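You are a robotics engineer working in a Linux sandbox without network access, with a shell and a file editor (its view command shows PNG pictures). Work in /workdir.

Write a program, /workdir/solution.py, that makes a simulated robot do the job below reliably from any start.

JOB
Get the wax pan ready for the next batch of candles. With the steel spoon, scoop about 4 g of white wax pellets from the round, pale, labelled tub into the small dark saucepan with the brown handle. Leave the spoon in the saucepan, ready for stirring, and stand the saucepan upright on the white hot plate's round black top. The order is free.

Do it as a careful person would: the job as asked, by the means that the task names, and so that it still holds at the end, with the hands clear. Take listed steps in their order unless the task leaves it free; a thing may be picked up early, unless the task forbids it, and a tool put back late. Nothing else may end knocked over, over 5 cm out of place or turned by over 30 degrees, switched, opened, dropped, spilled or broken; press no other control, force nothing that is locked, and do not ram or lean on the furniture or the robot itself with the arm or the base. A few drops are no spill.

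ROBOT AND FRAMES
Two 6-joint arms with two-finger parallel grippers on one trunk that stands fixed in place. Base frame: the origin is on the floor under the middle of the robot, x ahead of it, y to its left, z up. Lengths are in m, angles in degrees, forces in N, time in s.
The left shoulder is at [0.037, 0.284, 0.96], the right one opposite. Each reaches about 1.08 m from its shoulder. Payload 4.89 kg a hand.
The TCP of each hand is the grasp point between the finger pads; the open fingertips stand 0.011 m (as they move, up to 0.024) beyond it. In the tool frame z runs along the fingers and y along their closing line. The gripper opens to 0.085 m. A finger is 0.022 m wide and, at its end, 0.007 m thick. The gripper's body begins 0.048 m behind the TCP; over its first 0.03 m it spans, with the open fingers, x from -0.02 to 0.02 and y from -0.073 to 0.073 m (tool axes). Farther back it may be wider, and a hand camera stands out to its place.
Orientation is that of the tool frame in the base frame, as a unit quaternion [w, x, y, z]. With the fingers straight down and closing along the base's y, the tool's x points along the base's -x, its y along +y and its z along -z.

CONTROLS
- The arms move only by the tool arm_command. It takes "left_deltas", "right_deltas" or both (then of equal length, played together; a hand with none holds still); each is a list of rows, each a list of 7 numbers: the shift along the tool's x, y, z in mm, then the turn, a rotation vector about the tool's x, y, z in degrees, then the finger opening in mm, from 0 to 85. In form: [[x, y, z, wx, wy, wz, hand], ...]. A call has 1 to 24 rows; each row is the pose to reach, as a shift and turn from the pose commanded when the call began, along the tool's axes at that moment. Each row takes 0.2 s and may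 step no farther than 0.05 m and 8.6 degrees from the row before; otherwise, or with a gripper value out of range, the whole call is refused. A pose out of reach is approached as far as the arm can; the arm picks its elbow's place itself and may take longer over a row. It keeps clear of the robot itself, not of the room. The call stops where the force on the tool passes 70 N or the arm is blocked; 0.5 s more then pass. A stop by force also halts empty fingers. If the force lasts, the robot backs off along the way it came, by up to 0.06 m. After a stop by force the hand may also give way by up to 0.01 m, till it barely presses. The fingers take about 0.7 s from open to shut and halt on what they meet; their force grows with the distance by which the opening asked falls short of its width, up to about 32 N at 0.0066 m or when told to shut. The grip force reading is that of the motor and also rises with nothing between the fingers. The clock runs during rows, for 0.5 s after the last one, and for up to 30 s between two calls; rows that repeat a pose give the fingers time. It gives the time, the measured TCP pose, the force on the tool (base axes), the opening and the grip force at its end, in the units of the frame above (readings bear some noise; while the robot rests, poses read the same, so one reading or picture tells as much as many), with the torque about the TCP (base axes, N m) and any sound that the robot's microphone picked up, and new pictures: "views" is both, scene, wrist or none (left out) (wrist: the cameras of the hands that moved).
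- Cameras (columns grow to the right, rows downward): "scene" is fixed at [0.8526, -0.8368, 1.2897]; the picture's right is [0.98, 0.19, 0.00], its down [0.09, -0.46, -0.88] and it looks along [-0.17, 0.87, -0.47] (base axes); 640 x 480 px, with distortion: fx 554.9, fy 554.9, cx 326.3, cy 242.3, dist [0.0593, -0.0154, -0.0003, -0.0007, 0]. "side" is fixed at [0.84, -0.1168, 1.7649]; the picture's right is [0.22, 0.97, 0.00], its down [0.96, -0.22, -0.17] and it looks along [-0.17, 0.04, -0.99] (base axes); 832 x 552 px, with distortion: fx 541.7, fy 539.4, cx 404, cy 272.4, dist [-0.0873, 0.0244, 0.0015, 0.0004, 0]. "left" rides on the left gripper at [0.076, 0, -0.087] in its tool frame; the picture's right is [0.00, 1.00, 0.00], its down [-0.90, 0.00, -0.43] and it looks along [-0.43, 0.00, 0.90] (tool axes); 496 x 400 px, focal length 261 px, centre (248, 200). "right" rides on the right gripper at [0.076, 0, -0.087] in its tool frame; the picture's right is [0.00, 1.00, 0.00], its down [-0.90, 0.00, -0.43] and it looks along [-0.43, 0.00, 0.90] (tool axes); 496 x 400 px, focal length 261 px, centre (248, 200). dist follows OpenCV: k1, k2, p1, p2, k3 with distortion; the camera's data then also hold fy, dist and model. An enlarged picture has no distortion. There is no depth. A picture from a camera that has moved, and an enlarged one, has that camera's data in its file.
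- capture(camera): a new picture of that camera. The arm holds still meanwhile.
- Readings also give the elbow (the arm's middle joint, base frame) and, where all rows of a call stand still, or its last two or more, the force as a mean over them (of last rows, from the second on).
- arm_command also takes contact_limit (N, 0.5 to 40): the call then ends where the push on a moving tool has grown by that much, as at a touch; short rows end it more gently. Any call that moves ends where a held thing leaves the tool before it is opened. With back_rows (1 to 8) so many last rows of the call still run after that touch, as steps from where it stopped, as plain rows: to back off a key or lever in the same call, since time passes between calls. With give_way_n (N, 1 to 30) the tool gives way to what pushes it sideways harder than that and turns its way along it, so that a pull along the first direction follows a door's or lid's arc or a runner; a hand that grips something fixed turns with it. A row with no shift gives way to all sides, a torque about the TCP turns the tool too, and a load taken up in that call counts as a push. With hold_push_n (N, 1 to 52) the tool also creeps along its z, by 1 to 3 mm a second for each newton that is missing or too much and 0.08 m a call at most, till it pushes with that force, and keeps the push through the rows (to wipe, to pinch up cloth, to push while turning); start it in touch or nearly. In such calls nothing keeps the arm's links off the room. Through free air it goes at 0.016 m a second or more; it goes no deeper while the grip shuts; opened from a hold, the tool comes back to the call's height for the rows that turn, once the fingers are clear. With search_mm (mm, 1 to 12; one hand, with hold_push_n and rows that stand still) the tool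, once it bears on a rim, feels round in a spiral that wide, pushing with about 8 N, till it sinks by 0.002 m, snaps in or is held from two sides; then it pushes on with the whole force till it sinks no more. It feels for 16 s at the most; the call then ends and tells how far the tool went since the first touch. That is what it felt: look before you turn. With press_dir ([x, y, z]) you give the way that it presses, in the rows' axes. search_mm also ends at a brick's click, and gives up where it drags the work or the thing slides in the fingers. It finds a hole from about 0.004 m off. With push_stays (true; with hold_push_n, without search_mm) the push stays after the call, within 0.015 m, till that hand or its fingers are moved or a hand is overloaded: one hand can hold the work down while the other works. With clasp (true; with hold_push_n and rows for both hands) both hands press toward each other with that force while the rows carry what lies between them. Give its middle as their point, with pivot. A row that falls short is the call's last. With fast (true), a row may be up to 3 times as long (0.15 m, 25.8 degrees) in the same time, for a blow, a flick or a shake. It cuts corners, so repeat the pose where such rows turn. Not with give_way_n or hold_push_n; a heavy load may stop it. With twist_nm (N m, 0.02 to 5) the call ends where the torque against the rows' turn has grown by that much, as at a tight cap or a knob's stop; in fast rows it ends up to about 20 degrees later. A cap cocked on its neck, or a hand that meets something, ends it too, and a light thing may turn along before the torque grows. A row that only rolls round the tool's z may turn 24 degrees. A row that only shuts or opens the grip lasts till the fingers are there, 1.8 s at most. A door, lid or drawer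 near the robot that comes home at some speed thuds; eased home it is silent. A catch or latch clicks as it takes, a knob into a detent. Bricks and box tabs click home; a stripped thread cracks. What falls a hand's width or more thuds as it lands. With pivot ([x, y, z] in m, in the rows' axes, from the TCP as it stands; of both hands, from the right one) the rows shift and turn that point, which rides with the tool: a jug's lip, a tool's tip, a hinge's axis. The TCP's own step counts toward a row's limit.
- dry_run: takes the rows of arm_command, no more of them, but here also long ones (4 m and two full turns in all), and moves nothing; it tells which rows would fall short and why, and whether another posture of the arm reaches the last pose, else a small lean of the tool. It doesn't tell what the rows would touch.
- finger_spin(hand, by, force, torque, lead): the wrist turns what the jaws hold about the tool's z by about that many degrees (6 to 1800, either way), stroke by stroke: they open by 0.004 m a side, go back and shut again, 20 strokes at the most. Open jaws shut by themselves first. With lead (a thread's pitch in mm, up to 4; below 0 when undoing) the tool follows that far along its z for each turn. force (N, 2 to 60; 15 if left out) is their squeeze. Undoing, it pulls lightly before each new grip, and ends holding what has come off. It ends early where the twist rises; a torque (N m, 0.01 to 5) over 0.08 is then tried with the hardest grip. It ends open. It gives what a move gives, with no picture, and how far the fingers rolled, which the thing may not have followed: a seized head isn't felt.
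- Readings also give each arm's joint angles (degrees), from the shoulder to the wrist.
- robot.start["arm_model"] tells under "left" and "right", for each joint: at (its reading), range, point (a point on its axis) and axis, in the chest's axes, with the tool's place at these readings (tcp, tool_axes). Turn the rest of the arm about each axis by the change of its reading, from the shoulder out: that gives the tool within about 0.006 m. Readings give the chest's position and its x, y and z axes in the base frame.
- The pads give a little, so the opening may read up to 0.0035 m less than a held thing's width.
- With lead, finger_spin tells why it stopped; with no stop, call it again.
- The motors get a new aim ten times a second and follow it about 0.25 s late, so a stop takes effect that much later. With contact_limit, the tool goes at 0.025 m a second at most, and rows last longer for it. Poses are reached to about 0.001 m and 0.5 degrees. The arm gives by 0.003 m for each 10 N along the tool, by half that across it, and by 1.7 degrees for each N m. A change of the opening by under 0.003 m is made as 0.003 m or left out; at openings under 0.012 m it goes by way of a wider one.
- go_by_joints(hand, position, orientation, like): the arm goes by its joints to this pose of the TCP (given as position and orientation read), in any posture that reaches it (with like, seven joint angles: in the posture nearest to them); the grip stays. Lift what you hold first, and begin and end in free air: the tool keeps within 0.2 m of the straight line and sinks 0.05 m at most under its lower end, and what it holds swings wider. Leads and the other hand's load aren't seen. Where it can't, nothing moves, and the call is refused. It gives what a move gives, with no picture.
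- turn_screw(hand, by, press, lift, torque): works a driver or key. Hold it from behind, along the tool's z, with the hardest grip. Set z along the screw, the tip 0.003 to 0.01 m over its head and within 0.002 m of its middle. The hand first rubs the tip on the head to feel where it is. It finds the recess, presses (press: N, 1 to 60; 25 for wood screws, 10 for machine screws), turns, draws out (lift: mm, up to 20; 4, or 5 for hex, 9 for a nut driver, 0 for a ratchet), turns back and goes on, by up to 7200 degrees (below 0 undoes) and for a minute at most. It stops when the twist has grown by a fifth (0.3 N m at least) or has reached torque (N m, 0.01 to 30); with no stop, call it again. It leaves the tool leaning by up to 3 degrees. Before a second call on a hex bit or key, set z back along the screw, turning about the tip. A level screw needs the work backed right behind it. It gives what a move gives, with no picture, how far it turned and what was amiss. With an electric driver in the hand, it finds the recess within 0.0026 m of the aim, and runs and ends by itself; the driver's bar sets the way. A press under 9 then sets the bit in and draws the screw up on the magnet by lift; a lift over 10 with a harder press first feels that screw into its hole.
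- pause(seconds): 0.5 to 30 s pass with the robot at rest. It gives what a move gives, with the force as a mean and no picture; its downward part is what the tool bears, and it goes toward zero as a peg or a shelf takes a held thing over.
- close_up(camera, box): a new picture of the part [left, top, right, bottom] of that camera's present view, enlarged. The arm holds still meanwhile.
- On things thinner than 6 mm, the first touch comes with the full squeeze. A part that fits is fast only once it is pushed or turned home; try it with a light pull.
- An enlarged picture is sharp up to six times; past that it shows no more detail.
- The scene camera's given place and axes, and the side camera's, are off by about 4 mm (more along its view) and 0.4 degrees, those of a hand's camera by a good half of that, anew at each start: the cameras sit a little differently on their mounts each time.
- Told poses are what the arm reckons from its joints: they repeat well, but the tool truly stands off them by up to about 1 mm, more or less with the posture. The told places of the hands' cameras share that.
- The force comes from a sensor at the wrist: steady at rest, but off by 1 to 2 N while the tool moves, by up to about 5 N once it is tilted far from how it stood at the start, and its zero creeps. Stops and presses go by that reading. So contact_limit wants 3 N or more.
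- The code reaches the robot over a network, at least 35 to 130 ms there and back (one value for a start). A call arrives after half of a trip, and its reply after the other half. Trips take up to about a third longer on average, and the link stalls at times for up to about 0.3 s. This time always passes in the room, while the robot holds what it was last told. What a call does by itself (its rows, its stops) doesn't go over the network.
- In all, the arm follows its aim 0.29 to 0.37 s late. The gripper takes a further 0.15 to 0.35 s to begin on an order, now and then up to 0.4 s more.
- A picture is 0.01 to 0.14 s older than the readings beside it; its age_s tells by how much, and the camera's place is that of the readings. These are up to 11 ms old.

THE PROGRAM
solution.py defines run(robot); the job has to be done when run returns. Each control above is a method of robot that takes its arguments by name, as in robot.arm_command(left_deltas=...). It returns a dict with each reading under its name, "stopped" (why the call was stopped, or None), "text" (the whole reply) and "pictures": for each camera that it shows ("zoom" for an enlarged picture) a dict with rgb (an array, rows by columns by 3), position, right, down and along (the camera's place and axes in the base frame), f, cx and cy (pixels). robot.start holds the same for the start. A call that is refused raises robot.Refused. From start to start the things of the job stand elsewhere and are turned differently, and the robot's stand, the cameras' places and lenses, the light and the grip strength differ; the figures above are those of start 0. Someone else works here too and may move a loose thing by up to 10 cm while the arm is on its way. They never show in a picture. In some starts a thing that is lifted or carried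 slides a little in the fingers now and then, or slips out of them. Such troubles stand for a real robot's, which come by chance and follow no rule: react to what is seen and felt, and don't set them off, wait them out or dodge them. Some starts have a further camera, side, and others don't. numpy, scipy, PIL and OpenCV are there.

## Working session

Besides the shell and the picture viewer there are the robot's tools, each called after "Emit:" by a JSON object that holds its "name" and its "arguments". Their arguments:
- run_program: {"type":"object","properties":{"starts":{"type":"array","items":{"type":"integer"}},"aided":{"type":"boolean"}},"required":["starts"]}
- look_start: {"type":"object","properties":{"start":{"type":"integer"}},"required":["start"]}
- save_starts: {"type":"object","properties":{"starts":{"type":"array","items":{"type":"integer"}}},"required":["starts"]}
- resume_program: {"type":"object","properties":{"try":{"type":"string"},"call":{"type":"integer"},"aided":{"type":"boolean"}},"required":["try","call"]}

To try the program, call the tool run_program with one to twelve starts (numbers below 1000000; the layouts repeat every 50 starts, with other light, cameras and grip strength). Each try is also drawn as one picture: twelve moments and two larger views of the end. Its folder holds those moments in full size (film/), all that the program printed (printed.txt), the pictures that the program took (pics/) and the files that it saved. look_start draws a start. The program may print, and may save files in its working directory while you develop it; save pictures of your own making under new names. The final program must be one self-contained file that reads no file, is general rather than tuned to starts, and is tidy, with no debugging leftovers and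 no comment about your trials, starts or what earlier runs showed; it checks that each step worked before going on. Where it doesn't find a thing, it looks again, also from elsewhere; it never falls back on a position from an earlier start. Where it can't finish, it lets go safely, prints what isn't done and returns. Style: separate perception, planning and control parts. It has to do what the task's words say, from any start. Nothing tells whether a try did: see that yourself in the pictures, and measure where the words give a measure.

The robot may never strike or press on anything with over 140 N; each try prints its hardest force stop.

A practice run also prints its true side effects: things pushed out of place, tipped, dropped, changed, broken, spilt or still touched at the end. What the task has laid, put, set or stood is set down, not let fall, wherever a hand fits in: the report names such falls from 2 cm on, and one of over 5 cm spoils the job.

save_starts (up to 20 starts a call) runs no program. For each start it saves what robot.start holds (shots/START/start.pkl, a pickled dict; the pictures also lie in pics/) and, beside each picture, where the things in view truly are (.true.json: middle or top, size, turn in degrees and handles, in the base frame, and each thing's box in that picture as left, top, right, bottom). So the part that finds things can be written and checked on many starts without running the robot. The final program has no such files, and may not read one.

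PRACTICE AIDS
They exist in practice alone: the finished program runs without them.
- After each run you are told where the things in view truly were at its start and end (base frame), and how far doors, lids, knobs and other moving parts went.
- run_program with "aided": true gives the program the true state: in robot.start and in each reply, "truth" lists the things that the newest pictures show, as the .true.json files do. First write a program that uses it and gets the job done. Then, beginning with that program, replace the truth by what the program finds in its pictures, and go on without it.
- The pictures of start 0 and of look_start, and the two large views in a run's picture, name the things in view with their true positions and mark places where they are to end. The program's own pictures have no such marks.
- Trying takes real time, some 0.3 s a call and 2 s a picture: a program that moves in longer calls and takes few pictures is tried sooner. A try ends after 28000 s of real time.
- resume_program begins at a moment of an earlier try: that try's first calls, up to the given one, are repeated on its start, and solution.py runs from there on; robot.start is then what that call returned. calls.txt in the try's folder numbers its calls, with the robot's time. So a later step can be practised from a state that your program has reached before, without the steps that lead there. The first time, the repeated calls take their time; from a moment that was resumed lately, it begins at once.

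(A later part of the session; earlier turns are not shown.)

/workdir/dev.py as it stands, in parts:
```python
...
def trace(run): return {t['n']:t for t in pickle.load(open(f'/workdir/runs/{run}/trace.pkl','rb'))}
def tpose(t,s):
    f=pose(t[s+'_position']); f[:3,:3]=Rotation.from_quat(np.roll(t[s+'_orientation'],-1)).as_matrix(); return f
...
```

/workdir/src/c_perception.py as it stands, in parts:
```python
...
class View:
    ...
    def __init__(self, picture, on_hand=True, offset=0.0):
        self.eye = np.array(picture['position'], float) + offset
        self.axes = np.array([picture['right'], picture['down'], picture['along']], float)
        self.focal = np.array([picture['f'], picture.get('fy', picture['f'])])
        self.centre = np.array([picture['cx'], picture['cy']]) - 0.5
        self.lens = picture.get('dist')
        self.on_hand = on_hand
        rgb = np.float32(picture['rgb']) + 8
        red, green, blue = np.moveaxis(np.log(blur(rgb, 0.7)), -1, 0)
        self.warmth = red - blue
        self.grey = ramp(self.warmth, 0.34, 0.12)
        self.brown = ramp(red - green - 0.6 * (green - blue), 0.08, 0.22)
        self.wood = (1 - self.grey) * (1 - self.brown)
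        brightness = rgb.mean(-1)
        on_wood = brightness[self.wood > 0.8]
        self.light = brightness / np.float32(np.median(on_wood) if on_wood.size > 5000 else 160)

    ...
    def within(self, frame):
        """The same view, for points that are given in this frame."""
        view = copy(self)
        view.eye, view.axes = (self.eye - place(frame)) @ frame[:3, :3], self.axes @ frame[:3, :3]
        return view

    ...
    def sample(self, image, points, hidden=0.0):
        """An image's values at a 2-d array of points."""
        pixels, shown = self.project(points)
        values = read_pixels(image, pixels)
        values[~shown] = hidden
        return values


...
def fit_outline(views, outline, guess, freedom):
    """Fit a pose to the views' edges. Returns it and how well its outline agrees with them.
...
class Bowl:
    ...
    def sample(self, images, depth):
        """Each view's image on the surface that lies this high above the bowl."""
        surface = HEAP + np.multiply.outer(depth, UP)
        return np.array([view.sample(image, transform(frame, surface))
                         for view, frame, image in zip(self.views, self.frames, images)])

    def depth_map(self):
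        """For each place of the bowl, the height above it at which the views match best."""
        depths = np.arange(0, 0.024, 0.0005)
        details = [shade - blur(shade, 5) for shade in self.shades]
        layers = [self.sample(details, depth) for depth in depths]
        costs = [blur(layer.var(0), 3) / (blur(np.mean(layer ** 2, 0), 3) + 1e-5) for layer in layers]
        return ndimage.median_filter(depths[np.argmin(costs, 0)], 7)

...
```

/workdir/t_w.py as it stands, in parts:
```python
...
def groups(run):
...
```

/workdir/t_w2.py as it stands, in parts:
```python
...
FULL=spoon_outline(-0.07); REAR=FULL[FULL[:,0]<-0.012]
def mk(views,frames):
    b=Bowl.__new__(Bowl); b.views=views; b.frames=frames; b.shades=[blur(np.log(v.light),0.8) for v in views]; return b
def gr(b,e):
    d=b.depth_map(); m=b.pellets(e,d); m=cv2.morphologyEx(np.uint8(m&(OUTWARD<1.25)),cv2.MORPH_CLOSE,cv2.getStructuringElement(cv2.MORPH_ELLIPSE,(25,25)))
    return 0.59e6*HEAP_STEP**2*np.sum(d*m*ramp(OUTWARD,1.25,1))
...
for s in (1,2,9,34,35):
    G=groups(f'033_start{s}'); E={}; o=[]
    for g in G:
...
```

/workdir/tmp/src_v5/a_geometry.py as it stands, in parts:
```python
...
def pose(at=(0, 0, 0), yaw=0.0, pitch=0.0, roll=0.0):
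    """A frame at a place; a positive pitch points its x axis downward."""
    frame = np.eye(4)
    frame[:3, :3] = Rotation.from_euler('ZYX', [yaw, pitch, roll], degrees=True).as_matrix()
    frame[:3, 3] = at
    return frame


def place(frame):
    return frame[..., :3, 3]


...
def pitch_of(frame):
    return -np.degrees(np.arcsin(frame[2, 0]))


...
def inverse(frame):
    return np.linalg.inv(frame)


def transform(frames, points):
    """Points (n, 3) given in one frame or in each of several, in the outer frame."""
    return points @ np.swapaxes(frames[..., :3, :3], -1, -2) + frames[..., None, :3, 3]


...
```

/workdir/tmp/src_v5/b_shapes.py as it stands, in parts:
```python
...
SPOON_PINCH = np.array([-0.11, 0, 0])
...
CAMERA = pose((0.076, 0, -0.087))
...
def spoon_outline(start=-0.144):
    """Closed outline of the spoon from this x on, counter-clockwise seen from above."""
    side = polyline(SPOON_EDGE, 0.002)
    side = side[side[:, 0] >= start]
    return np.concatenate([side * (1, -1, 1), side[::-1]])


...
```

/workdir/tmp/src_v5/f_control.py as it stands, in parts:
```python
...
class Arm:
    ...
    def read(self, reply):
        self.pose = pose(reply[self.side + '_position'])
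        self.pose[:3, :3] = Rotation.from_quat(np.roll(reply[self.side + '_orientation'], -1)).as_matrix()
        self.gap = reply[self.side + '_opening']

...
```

```bash
cd /workdir && cat > t_w3.py <<'E'
exec(open('t_w2.py').read().split('D=[]')[0])
D=[]
for s in (1,2,9,34,35):
    G=groups(f'033_start{s}'); E={}; o=[]; T=trace(f'033_start{s}')
    g=G[2]; print(s,'settle',[((np.array(p['position'])-place(tpose(T[g['n']-5+2*i],'left')@CAMERA))*1000).round(1).tolist() for i,p in enumerate(g['pics'])],[p.get('age_s') for p in g['pics']])
    for g in G:
        k=g['old']
        if k not in E:
            f=g['frame']; V=[v.within(f) for v in g['views']]
            per=[fit_outline([v],spoon_outline(-0.04),pose(),(1.5,1.5,0,0,0,0))[0] for v in V]
            E[k]=(inverse(g['hand'])@f,mk(V,per),per); continue
        if not(k or (G.index(g)+1<len(G) and G[[x['n'] for x in G].index(g['n'])+1]['old'])) if False else False: continue
        h,e,per=E[k]; V=[v.within(g['hand']@h) for v in g['views']]; R=[]
        PV=pose(SPOON_PINCH)
        f,a=max([fit_outline(V,REAR-SPOON_PINCH,pose(SPOON_PINCH,y),(6,6,0.3,4,3,3)) for y in (0,-6,6)],key=lambda x:x[1]); f=f@inverse(PV)
        b=mk(V,[fit_outline([v],REAR,f,(1.5,1.5,0,0,0,0))[0] for v in V]); R.append(gr(b,e))
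        # bare rim only
        d=b.depth_map(); bare=[]
        for v,fr_,sh,ve,fe,se in zip(V,b.frames,b.shades,e.views,e.frames,e.shades):
            ring=np.array([FULL*(k_,k_,1) for k_ in (0.94,1.06)])
            ch=np.abs(v.sample(sh,transform(fr_,ring))-ve.sample(se,transform(fe,ring))).max(0)
            bare.append(ch<0.3)
        bare=np.all(bare,0)|(FULL[:,0]<-0.015); O=FULL[bare]
        f2=fit_outline(V,O,f,(1,1,1.4,1,2,2))[0]
        R.append(gr(mk(V,[fit_outline([v],O[O[:,0]>-0.04],f2,(1.4,1.4,0,0,0,0))[0] for v in V]),e))
        f3=fit_outline(V,FULL,f,(1,1,1.4,1,2,2))[0]
        R.append(gr(mk(V,[fit_outline([v],spoon_outline(-0.04),f3,(1.4,1.4,0,0,0,0))[0] for v in V]),e))
        o.append('%s%.1f/%.1f/%.1f(%.1f,%d)'%('o' if k else '',*R,pitch_of(f),(O[:,0]>0).sum()))
        if k: D.append(np.subtract(R,last))
        last=R
    print(s,*o)
D=np.array(D); print(D.mean(0),D.std(0),np.median(abs(D-np.median(D,0)),0))
E
python t_w3.py
```

```text
1 settle [[0.1, 0.6, -0.8], [0.1, 0.4, -1.4], [-0.2, 0.4, -1.3]] [0.043, 0.034, 0.048]
1 6.6/6.5/6.7(0.6,0) o6.2/6.9/6.8(0.3,2) 5.0/5.1/5.6(0.5,0) 8.4/8.5/8.4(0.7,0) 6.8/7.0/7.1(0.6,0) o5.2/6.6/6.4(-0.6,2) 6.7/7.2/7.1(-0.5,0) o6.4/7.2/7.1(-0.1,2) 7.7/7.8/8.0(0.6,0) 8.2/8.6/8.4(0.7,0) 7.7/8.0/8.0(0.8,0)
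2 settle [[-0.5, 0.6, -1.1], [-0.1, -0.2, -0.6], [-0.3, 0.4, -0.8]] [0.045, 0.05, 0.034]
2 5.8/6.1/6.2(0.5,0) o5.7/5.9/5.6(0.9,0) 5.2/5.6/5.4(0.2,1) 5.1/5.4/5.2(-0.3,0) 4.9/5.2/4.8(0.7,0) o5.0/5.5/5.1(0.3,1) 6.2/6.5/6.5(0.8,2) o5.1/5.6/5.3(0.6,0) 3.9/4.1/3.8(0.4,0) 5.8/6.2/6.0(0.1,2) 5.3/5.5/4.8(0.8,1)
9 settle [[-0.1, 0.4, -1.0], [-0.0, 0.4, -1.0], [-0.0, 0.2, -0.9]] [0.131, 0.107, 0.106]
9 4.6/4.5/4.5(0.6,0) o3.8/5.4/5.4(-1.9,2) 4.4/4.4/4.2(0.5,1) 4.5/4.7/4.6(-0.1,0) 3.4/3.9/4.0(-1.0,1) o4.7/5.4/5.2(-0.5,0) 5.7/6.0/5.9(0.3,0) o5.9/6.6/6.2(-0.1,0) 4.4/4.9/4.5(0.3,0) 5.9/6.2/6.4(-0.0,0) 6.2/6.5/6.3(0.3,1)
34 settle [[-0.0, 0.7, -1.1], [-0.3, -0.1, -1.1], [-1.2, -0.0, -0.3]] [0.052, 0.056, 0.027]
34 7.3/6.9/7.5(1.5,1) o6.0/6.5/6.3(-0.1,0) 5.0/5.3/5.3(-0.7,1) 6.6/6.8/6.8(-0.2,3) 6.7/6.6/6.5(1.2,0) o6.4/6.8/6.5(0.5,2) 6.4/6.0/6.4(1.8,1) o8.4/7.0/6.1(2.0,3) 3.8/3.5/3.7(3.3,2)
35 settle [[-0.4, 0.5, -1.6], [-0.2, 0.1, -1.3], [0.1, 0.3, -1.3]] [0.024, 0.045, 0.042]
35 5.5/5.7/5.7(-0.3,0) o5.2/5.7/5.6(-0.3,3) 5.1/4.9/5.0(0.7,0) 5.9/5.7/6.5(1.1,1) 5.7/5.5/5.7(1.3,2) o4.9/5.6/5.1(0.0,0) 6.8/7.2/7.2(-0.2,1) o6.6/7.3/7.2(-0.2,2) 6.1/6.2/6.0(0.0,0) 6.0/6.4/6.1(-0.0,0) 5.9/6.2/6.4(-0.0,0)
[-0.20722939  0.19796855 -0.10979874] [0.89664277 0.58066028 0.64433889] [0.48397536 0.36129924 0.28891662]
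```

```bash
cd /workdir && ls && wc -l src/*.py && cat src/g_job.py
```

```text
aid.py
brief.py
build.sh
cal.py
dbg.py
dev.py
devrun.py
drops.py
ed.py
ex.py
exp1.py
gaps.py
geo.py
kin.py
lib0.py
m.py
mock.py
mont.py
mv.py
p1.py
p2.py
p3.py
pics
runs
shots
smk.sh
smoke.py
solution.py
src
start0
summ.py
t.py
t2.py
t_find.py
t_heap.py
t_job.py
t_pick.py
t_plan.py
t_spoon.py
t_surv.py
t_w.py
t_w2.py
t_w3.py
tmp
tr.py
truth.py
v.py
yields.py
  123 src/a_geometry.py
   95 src/b_shapes.py
  434 src/c_perception.py
   74 src/d_reach.py
  444 src/e_planning.py
   97 src/f_control.py
  469 src/g_job.py
 1736 total
# =============================================================================
# The job
# =============================================================================

GRAMS = 4.0
THIN = 0.006  # the spoon's handle is thinner than this, and wider


def needed(plan, what):
    if plan is None:
        raise Stuck('found no way to ' + what)
    return plan


class Job:
    """The steps of the job. Each keeps its progress here, so that work can go on after a setback."""

    def __init__(self, robot):
        self.robot = robot
        self.things, self.arms = {}, {}
        self.plan = Planner(robot.start, self.things)
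        self.arms.update({side: Arm(robot, side, self.arms) for side in OTHER})
        self.left, self.right = self.arms['left'], self.arms['right']
        self.last_seen = self.facing = self.empty_bowl = None
        self.strokes = []
        self.load = self.poured = self.steepest = 0.0
        self.pan_staged = self.by_faces = self.spoon_laid = self.spoon_checked = self.pan_placed = False

    def work(self):
        self.survey()
        if not (self.spoon_laid or self.right.holding):
            self.locate_spoon()
            if (self.poured or self.load) and stands_in(self.things['spoon'], self.things['pan']):
                self.reseat_spoon()
            else:
                self.make_room()
                self.take_spoon()
        if not self.poured:
            self.dose()
        if not self.spoon_laid:
            self.serve()
        self.carry_pan()

    def undone(self):
        steps = {'the pellets in the pan': self.poured, 'the spoon in the pan': self.spoon_laid,
                 'the pan on the hot plate': self.pan_placed}
        return [step for step, done in steps.items() if not done]

    # ---- Moving and looking ------------------------------------------------

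    def go(self, arm, goal):
        level = bool(arm.holding and self.load)
        path = self.plan.transit(arm.side, arm.pose, goal, arm.opening, arm.other.pose, level)
        arm.follow(needed(path, f'move the {arm.side} arm'))

    def stand_back(self, arm):
        """Take an arm out of the other one's way; with the spoon it waits over the tub."""
        if not arm.holding:
            goal = self.plan.rest(arm.side, arm.pose)
        elif 'tub' in self.things and self.facing is not None:
            goal = self.plan.over(self.things['tub'], self.facing)
        else:
            return
        if apart(arm.pose, goal) > 0.02:
            self.go(arm, goal)

    def survey(self):
        """Find the things on the table, looking from further places while one is missing."""
        names = [name for name in OUTLINES if name != 'spoon' or not (self.right.holding or self.spoon_laid)]
        missing = [name for name in names if name not in self.things]
        for views in self.searches() if missing else ():
            if self.plan.table is None:
                self.plan.table = table_outline(views)
            for name in missing[:]:
                frame = find(name, views, self.things.get('plate') if name == 'pan' and self.poured else None)
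                if frame is not None:
                    self.things[name] = frame
                    missing.remove(name)
            if not missing:
                break
        if set(missing) - {'spoon'}:
            raise Stuck('found no ' + ' and no '.join(missing))

    def searches(self):
        """Sets of views: of the spot where a thing went missing, then of the whole table from ever new places."""
        if self.last_seen is not None:
            yield self.look_down_on(self.last_seen)
        fixed = [camera for camera in self.robot.start['pictures'] if camera not in OTHER]
        for turn in range(3):
            views = []
            for arm in self.arms.values():
                if not arm.holding:
                    self.stand_back(arm.other)
                    views += self.look_from(arm, self.plan.survey_poses(arm.side)[turn])
            for camera in fixed if turn else ():
                views.append(View(self.robot.capture(camera=camera)['pictures'][camera], on_hand=False))
            yield views

    def look_from(self, arm, frames):
        views = []
        for frame in frames:
            self.go(arm, frame)
            views.append(arm.look())
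        return views

    def look_down_on(self, spot):
        """Views of a spot from three sides, by a free hand."""
        arm = self.left if spot[1] > 0.1 or self.right.holding else self.right
        self.stand_back(arm.other)
        frames = self.plan.viewpoints(arm.side, spot, arm.pose, arm.other.pose, 0.08)
        return self.look_from(arm, needed(frames, 'look at the table'))

    def sight(self, arm, name):
        """Check with a hand's camera that a thing is still there, and take its exact place."""
        seen = track(name, arm.look(), self.things[name])
        if seen is None:
            raise Setback(name, 'is no longer in its place')
        self.things[name] = seen
        return seen

    def pinch(self, arm, name, least, most):
        """Shut the fingers and check that what they hold is as wide as it should be."""
        opening = arm.opening
        arm.grip(0)
        if not least < arm.gap < most:
            arm.grip(opening)
            arm.straight(backed(arm.pose, 0.07), 0.02)
            raise Setback(name, 'was not between the fingers', arm.ahead(0.1))
        arm.holding, self.by_faces = name, arm.gap < THIN

    def leave(self, arm):
        """Let go of what has been set down, and lift the hand."""
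        if arm.holding == 'pan':
            arm.grip(PAN_OPENING)
            arm.straight(raised(arm.pose, 0.08), 0.02)
        else:
            arm.grip(SPOON_OPENING)
            arm.follow(through(descent(arm.pose)[::-1], 0.02))

    # ---- Taking the spoon --------------------------------------------------

    def locate_spoon(self):
        """Take the spoon's full pose where it was last seen or, if it was seen nowhere, at the tub or the pan."""
        known = 'spoon' in self.things
        for guess in [self.things['spoon']] if known else [lying_at(place(self.things[name])) for name in RIMS]:
            views = self.look_down_on(place(guess @ SPOON_MIDDLE))
            for name in RIMS:
                seen = find(name, views[1:2])
                if seen is not None and apart(seen, self.things[name]) < 0.13:
                    self.things[name] = seen
            spoon = spoon_pose(views, guess, self.things)
            if spoon is not None and self.plan.on_table(place(spoon @ SPOON_MIDDLE)) > 0.01:
                self.things['spoon'] = spoon
                return
        raise Setback('spoon', 'is not where it should be') if known else Stuck('found no spoon')

    def take_spoon(self):
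        """The right hand takes the handle, offered by the left one unless it stands free.

        Where there is no room for that, the spoon is laid elsewhere first.
        """
        self.load = self.steepest = 0.0
        for _ in range(4):
            spoon = self.things['spoon']
            if self.plan.can_take(spoon):
                self.stand_back(self.left)
                self.take_faces(spoon)
                self.load = 0.0 if self.poured else GRAMS
                return
            offer = self.plan.offering(spoon)
            if offer:
                self.hand_over(*offer)
                return
            self.park_spoon()
            self.locate_spoon()
        raise Stuck('there is no room to take the spoon by its handle')

    def pinch_edges(self, arm, grip):
        """Feel down over the spoon and pinch it. Returns its pose, and the tool's in its frame."""
        spoon = self.things['spoon']
        self.stand_back(arm.other)
        arm.opening = SPOON_OPENING
        self.go(arm, descent(grounded(spoon @ grip))[0])
        if lies_flat(spoon) and place(grip)[0] > -0.09:
            spoon = self.sight(arm, 'spoon')
        goal = grounded(spoon @ grip)
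        arm.follow(through([arm.pose, backed(goal, 0.035), backed(goal, 0.014)], 0.02))
        arm.feel(backed(goal, -0.006), 3.5)
        height = arm.pose[2, 3] - goal[2, 3]
        if height > 0.004:
            raise Setback('spoon', 'could not be reached', place(goal))
        arm.straight(raised(goal, height + 0.001))
        self.pinch(arm, 'spoon', THIN, 0.018)
        del self.things['spoon']
        return spoon, inverse(spoon) @ arm.pose

    def park_spoon(self):
        side, grip, way = needed(self.plan.parking(self.things['spoon']), 'lay the spoon within reach')
        arm = self.arms[side]
        hold = self.pinch_edges(arm, grip)[1]
        goal = grounded(way[-1] @ hold)
        arm.follow(through([arm.pose, *(way[1:-1] @ hold), raised(goal, 0.01)], 0.015))
        arm.feel(goal, 3.5)
        self.leave(arm)
        self.things['spoon'] = way[-1]

    def hand_over(self, grip, offered):
        arm = self.left
        hold = self.pinch_edges(arm, grip)[1]
        arm.follow(through([arm.pose, raised(arm.pose, 0.008), offered @ hold], 0.008, 5))
        self.take_faces(offered)

    def take_faces(self, spoon):
        """The right hand takes the handle's flat faces from behind, the left one lets go, and the spoon is lifted."""
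        left, right = self.left, self.right
        self.plan.spoon_hold = FIRM_GRIP
        right.opening = SPOON_OPENING
        self.go(right, backed(spoon @ FIRM_GRIP, 0.07))
        if left.holding and left.gap < THIN:
            raise Setback('spoon', 'twisted in the fingers', place(spoon @ SPOON_MIDDLE))
        right.straight(spoon @ FIRM_GRIP, 0.012)
        self.pinch(right, 'spoon', 0.001, THIN)
        self.things.pop('spoon', None)
        if left.holding:
            left.grip(SPOON_OPENING)
            left.straight(backed(left.pose, 0.06), 0.02)
            self.stand_back(left)
        right.straight(raised(right.pose, 0.1), 0.015)

    def put_spoon_down(self):
        """Lower the spoon into the tub until it bears on the rim, and let it slide off the opened fingers."""
        arm = self.right
        self.stand_back(arm)
        arm.feel(raised(arm.pose, -0.14), 3.5)
        spot = arm.ahead(0.06)
        arm.grip(SPOON_OPENING)
        arm.straight(backed(arm.pose, 0.07), 0.008)
        return spot

    # ---- Dosing ------------------------------------------------------------

    def dose(self):
        """Get the right load on the spoon: scoop while it is too small, shed over the tub while too large."""
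        self.facing = self.facing or needed(self.plan.scoop_yaw(), 'scoop')
        self.stand_back(self.left)
        for attempt in range(16):
            self.weigh()
            if abs(self.load - GRAMS) < min(0.25 + 0.05 * attempt, 0.7):
                return
            if self.load > GRAMS:
                self.shed(shedding_pitch(GRAMS / self.load, self.steepest))
            else:
                self.scoop()
        raise Stuck('the right amount of pellets would not stay on the spoon')

    def weigh(self):
        """Show the spoon to the left camera over the tub: measure its load and how it lies in the fingers."""
        self.hover('tub', self.facing)
        spoon, views = self.right.pose @ inverse(self.plan.spoon_hold), []
        self.left.opening = PAN_OPENING
        for eye in self.plan.inspecting(self.facing):
            self.go(self.left, eye)
            views.append(self.left.close_up(place(spoon @ pose((-0.012, 0, 0))), 0.12))
        bowl = Bowl(views, spoon)
        if bowl.agreement < 0.15:
            raise Setback('spoon', 'lay badly in the fingers', self.put_spoon_down())
        self.empty_bowl = self.empty_bowl or bowl
        self.plan.spoon_hold = inverse(bowl.frame) @ self.right.pose
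        self.load = bowl.grams(self.empty_bowl)

    def hover(self, name, yaw):
        """Hold the spoon over the tub or the pan. Returns how far that stands from where it was thought."""
        before = self.things[name]
        self.go(self.right, self.plan.over(before, yaw))
        return place(self.sight(self.right, name)) - place(before)

    def scoop(self, yaw):
        self.hover('tub', yaw)
        way_down = self.plan.steadying(self.facing)
        self.go(self.left, way_down[0])
        self.left.follow(way_down)
        self.strokes.append(yaw)
        self.load, self.steepest = GRAMS, 0.0
        for path in self.plan.scoop(yaw):
            self.right.follow(path)
        self.left.follow(way_down[::-1])

    def shed(self, pitch):
        path = self.plan.shedding(self.facing, pitch)
        self.steepest = pitch
        self.right.follow(path)
        self.right.follow(path[::-1])

    def serve(self):
        """Turn the spoon over low in the pan, turn it back and leave it leaning on the rim."""
        arm = self.right
        self.stage_pan()
        yaw, paths = needed(self.plan.serving(self.things['pan']), 'empty the spoon into the pan')
        self.stand_back(self.left)
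        offset = self.hover('pan', yaw)
        pour, lay, way_back = (shifted(path, offset) for path in paths)
        self.poured, self.load = self.poured + self.load, 0.0
        arm.follow(pour)
        arm.follow(lay)
        arm.grip(SPOON_OPENING)
        self.things['spoon'], self.spoon_laid = arm.pose @ inverse(self.plan.spoon_hold), True
        arm.follow(way_back)

    def reseat_spoon(self):
        """Set a spoon that fell into the pan properly against the rim, away from the pan's handle."""
        self.poured, self.load = self.poured + self.load, 0.0
        self.spoon_laid = self.spoon_checked = True
        plan = self.plan.reseating(self.things['spoon'])
        if plan is None:
            return
        side, grip, swing = plan
        arm, axis = self.arms[side], place(self.things['pan'])
        spoon, hold = self.pinch_edges(arm, grip)
        lifted = [swung(raised(spoon, 0.008), axis, angle) for angle in np.linspace(0, swing, 9)]
        spoon = swung(spoon, axis, swing)
        arm.follow(through(lifted, 0.008) @ hold)
        arm.feel(spoon @ hold, 3.5)
        self.leave(arm)
        self.things['spoon'] = spoon

    # ---- The pan -----------------------------------------------------------

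    def make_room(self):
        """While both hands are free, put the pan where it leaves some play and doesn't bar the spoon's way."""
        if not self.pan_staged:
            self.stage_pan(0.012, self.plan.spoon_lane())
            self.pan_staged = True

    def stage_pan(self, play=0.0, lane=NO_SOLID):
        """Slide and turn the pan on the table, if the arms can't do the rest where it stands."""
        pan, filled = self.things['pan'], self.spoon_laid
        if self.plan.pan_fits(pan, filled, play, lane):
            return
        slide = self.plan.pan_slide(filled, self.right.pose if self.right.holding else None, lane)
        if slide is None and play:
            return self.stage_pan()
        side, grip, path = needed(slide, 'bring the pan within reach')
        arm = self.arms[side]
        self.stand_back(arm.other)
        arm.opening = PAN_OPENING
        self.go(arm, raised(pan @ grip, 0.08))
        seen = turned_to_handle(arm.look(), pan)
        if seen is None or abs(wrap(yaw_of(seen) - yaw_of(pan))) > 6:
            raise Setback('pan', 'is no longer in its place')
        self.take_handle(arm, pan @ grip)
        arm.follow(path @ grip)
        self.things['pan'] = path[-1]
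        self.leave(arm)

    def take_handle(self, arm, goal):
        arm.straight(raised(goal, 0.04), 0.02)
        if arm.feel(goal, 5):
            raise Setback('pan', 'could not be reached')
        self.pinch(arm, 'pan', 0.012, 0.024)

    def carry_pan(self):
        """The left hand carries the pan by its handle while the right camera watches the hot plate."""
        arm = self.left
        self.stage_pan()
        yaw = needed(self.plan.carry_yaw(self.things['pan']), 'carry the pan')
        self.go(self.right, needed(self.plan.watching(self.things['pan'], yaw, self.right.pose), 'see the hot plate'))
        arm.opening = PAN_OPENING
        self.go(arm, raised(self.things['pan'] @ CARRYING_GRIP, 0.05))
        pan = self.sight(arm, 'pan')
        self.check_spoon(pan)
        self.take_handle(arm, pan @ CARRYING_GRIP)
        self.check_plate(pan)
        hold = self.pan_in_hand(CARRYING_GRIP)
        for stage in range(1, 5):
            arm.straight(self.plan.carry(pan, yaw)[stage] @ hold, 0.015, 4)
            hold = self.pan_in_hand(hold)
            if stage == 3:
                self.check_plate(pan)
        goal = self.plan.carry(pan, yaw)[-1]
        arm.straight(raised(goal, 0.012) @ hold, 0.008, 3)
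        if not arm.feel(raised(goal, -0.012) @ hold, 4):
            raise Stuck('the pan did not meet the hot plate')
        self.leave(arm)
        self.check_result(goal)

    def pan_in_hand(self, hold):
        """The left tool's pose in the frame of the pan it holds, as its camera shows that."""
        arm = self.left
        seen, agreement = fit_outline([arm.look()], OUTLINES['pan'], arm.pose @ inverse(hold), (9, 9, 15, 0, 5, 2))
        return inverse(seen) @ arm.pose if agreement > LEAST_AGREEMENT['pan'] else hold

    def check_spoon(self, pan):
        """Before the pan is lifted: the spoon has to lean in it, clear of its handle."""
        if not self.spoon_checked:
            spoon = leaning_spoon([self.left.look()], 'pan', pan)
            if spoon is None or abs(swing_clear(yaw_of(spoon), pan)) > 20:
                raise Setback('spoon', 'does not lean in the pan as it should', place(pan))

    def check_plate(self, pan):
        """See that the hot plate is still there; if not, take the hand back over the pan's old place."""
        try:
            if apart(pan, self.things['plate']) > 0.13:
                self.sight(self.right, 'plate')
        except Setback:
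            back = pan @ CARRYING_GRIP
            self.left.straight(raised(back, self.left.pose[2, 3] - back[2, 3]), 0.015, 4)
            raise

    def check_result(self, pan):
        views = [arm.look() for arm in self.arms.values()]
        if all(track('pan', view, pan) is None for view in views):
            raise Setback('pan', 'does not stand on the hot plate')
        self.things['spoon'] = pan @ inverse(self.things['pan']) @ self.things['spoon']
        self.things['pan'], self.pan_placed = pan, True
        self.spoon_laid = (any(leaning_spoon([view], 'pan', pan) is not None for view in views)
                           or leaning_spoon(self.look_down_on(place(pan)), 'pan', pan) is not None)

    # ---- Trouble -----------------------------------------------------------

    def recover(self, setback):
        """Forget what was known of the thing and take the hands clear, ready to look again."""
        lost = self.things.pop(setback.name, None)
        self.last_seen = place(lost) if setback.near is None else setback.near
        self.spoon_checked = False
        if setback.name == 'spoon':
            self.spoon_laid = False
            self.plan.necks.reverse()
            if setback.near is not None:
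                self.things['spoon'] = lying_at(setback.near) if lost is None else lost
        self.free_hands()

    def free_hands(self):
        """Set down straight below what is held from above, and lift low hands."""
        for arm in self.arms.values():
            if arm.holding and not (arm is self.right and self.by_faces):
                arm.feel(raised(arm.pose, -0.11), 4)
                self.leave(arm)
            if arm.pose[2, 3] < TABLE + 0.13:
                arm.straight(raised(arm.pose, TABLE + 0.14 - arm.pose[2, 3]), 0.02)

    def let_go(self):
        self.free_hands()
        if self.right.holding:
            if self.load:
                self.shed(SHED[-1][2])
            self.put_spoon_down()
            self.free_hands()


def run(robot):
    job = Job(robot)
    try:
        for _ in range(10):
            try:
                job.work()
                break
            except Setback as setback:
                print(f'{setback}; looking again.')
                job.recover(setback)
    except (Stuck, Setback, robot.Refused) as trouble:
        print(f'Stopping: {trouble}.')
    try:
        job.let_go()
    except (Stuck, Setback, robot.Refused) as trouble:
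        print(f'Could not take the hands clear: {trouble}.')
    if job.undone():
        print('Not done: ' + '; '.join(job.undone()) + '.')
    else:
        print(f'Done, with about {job.poured:.1f} g of pellets.')
```

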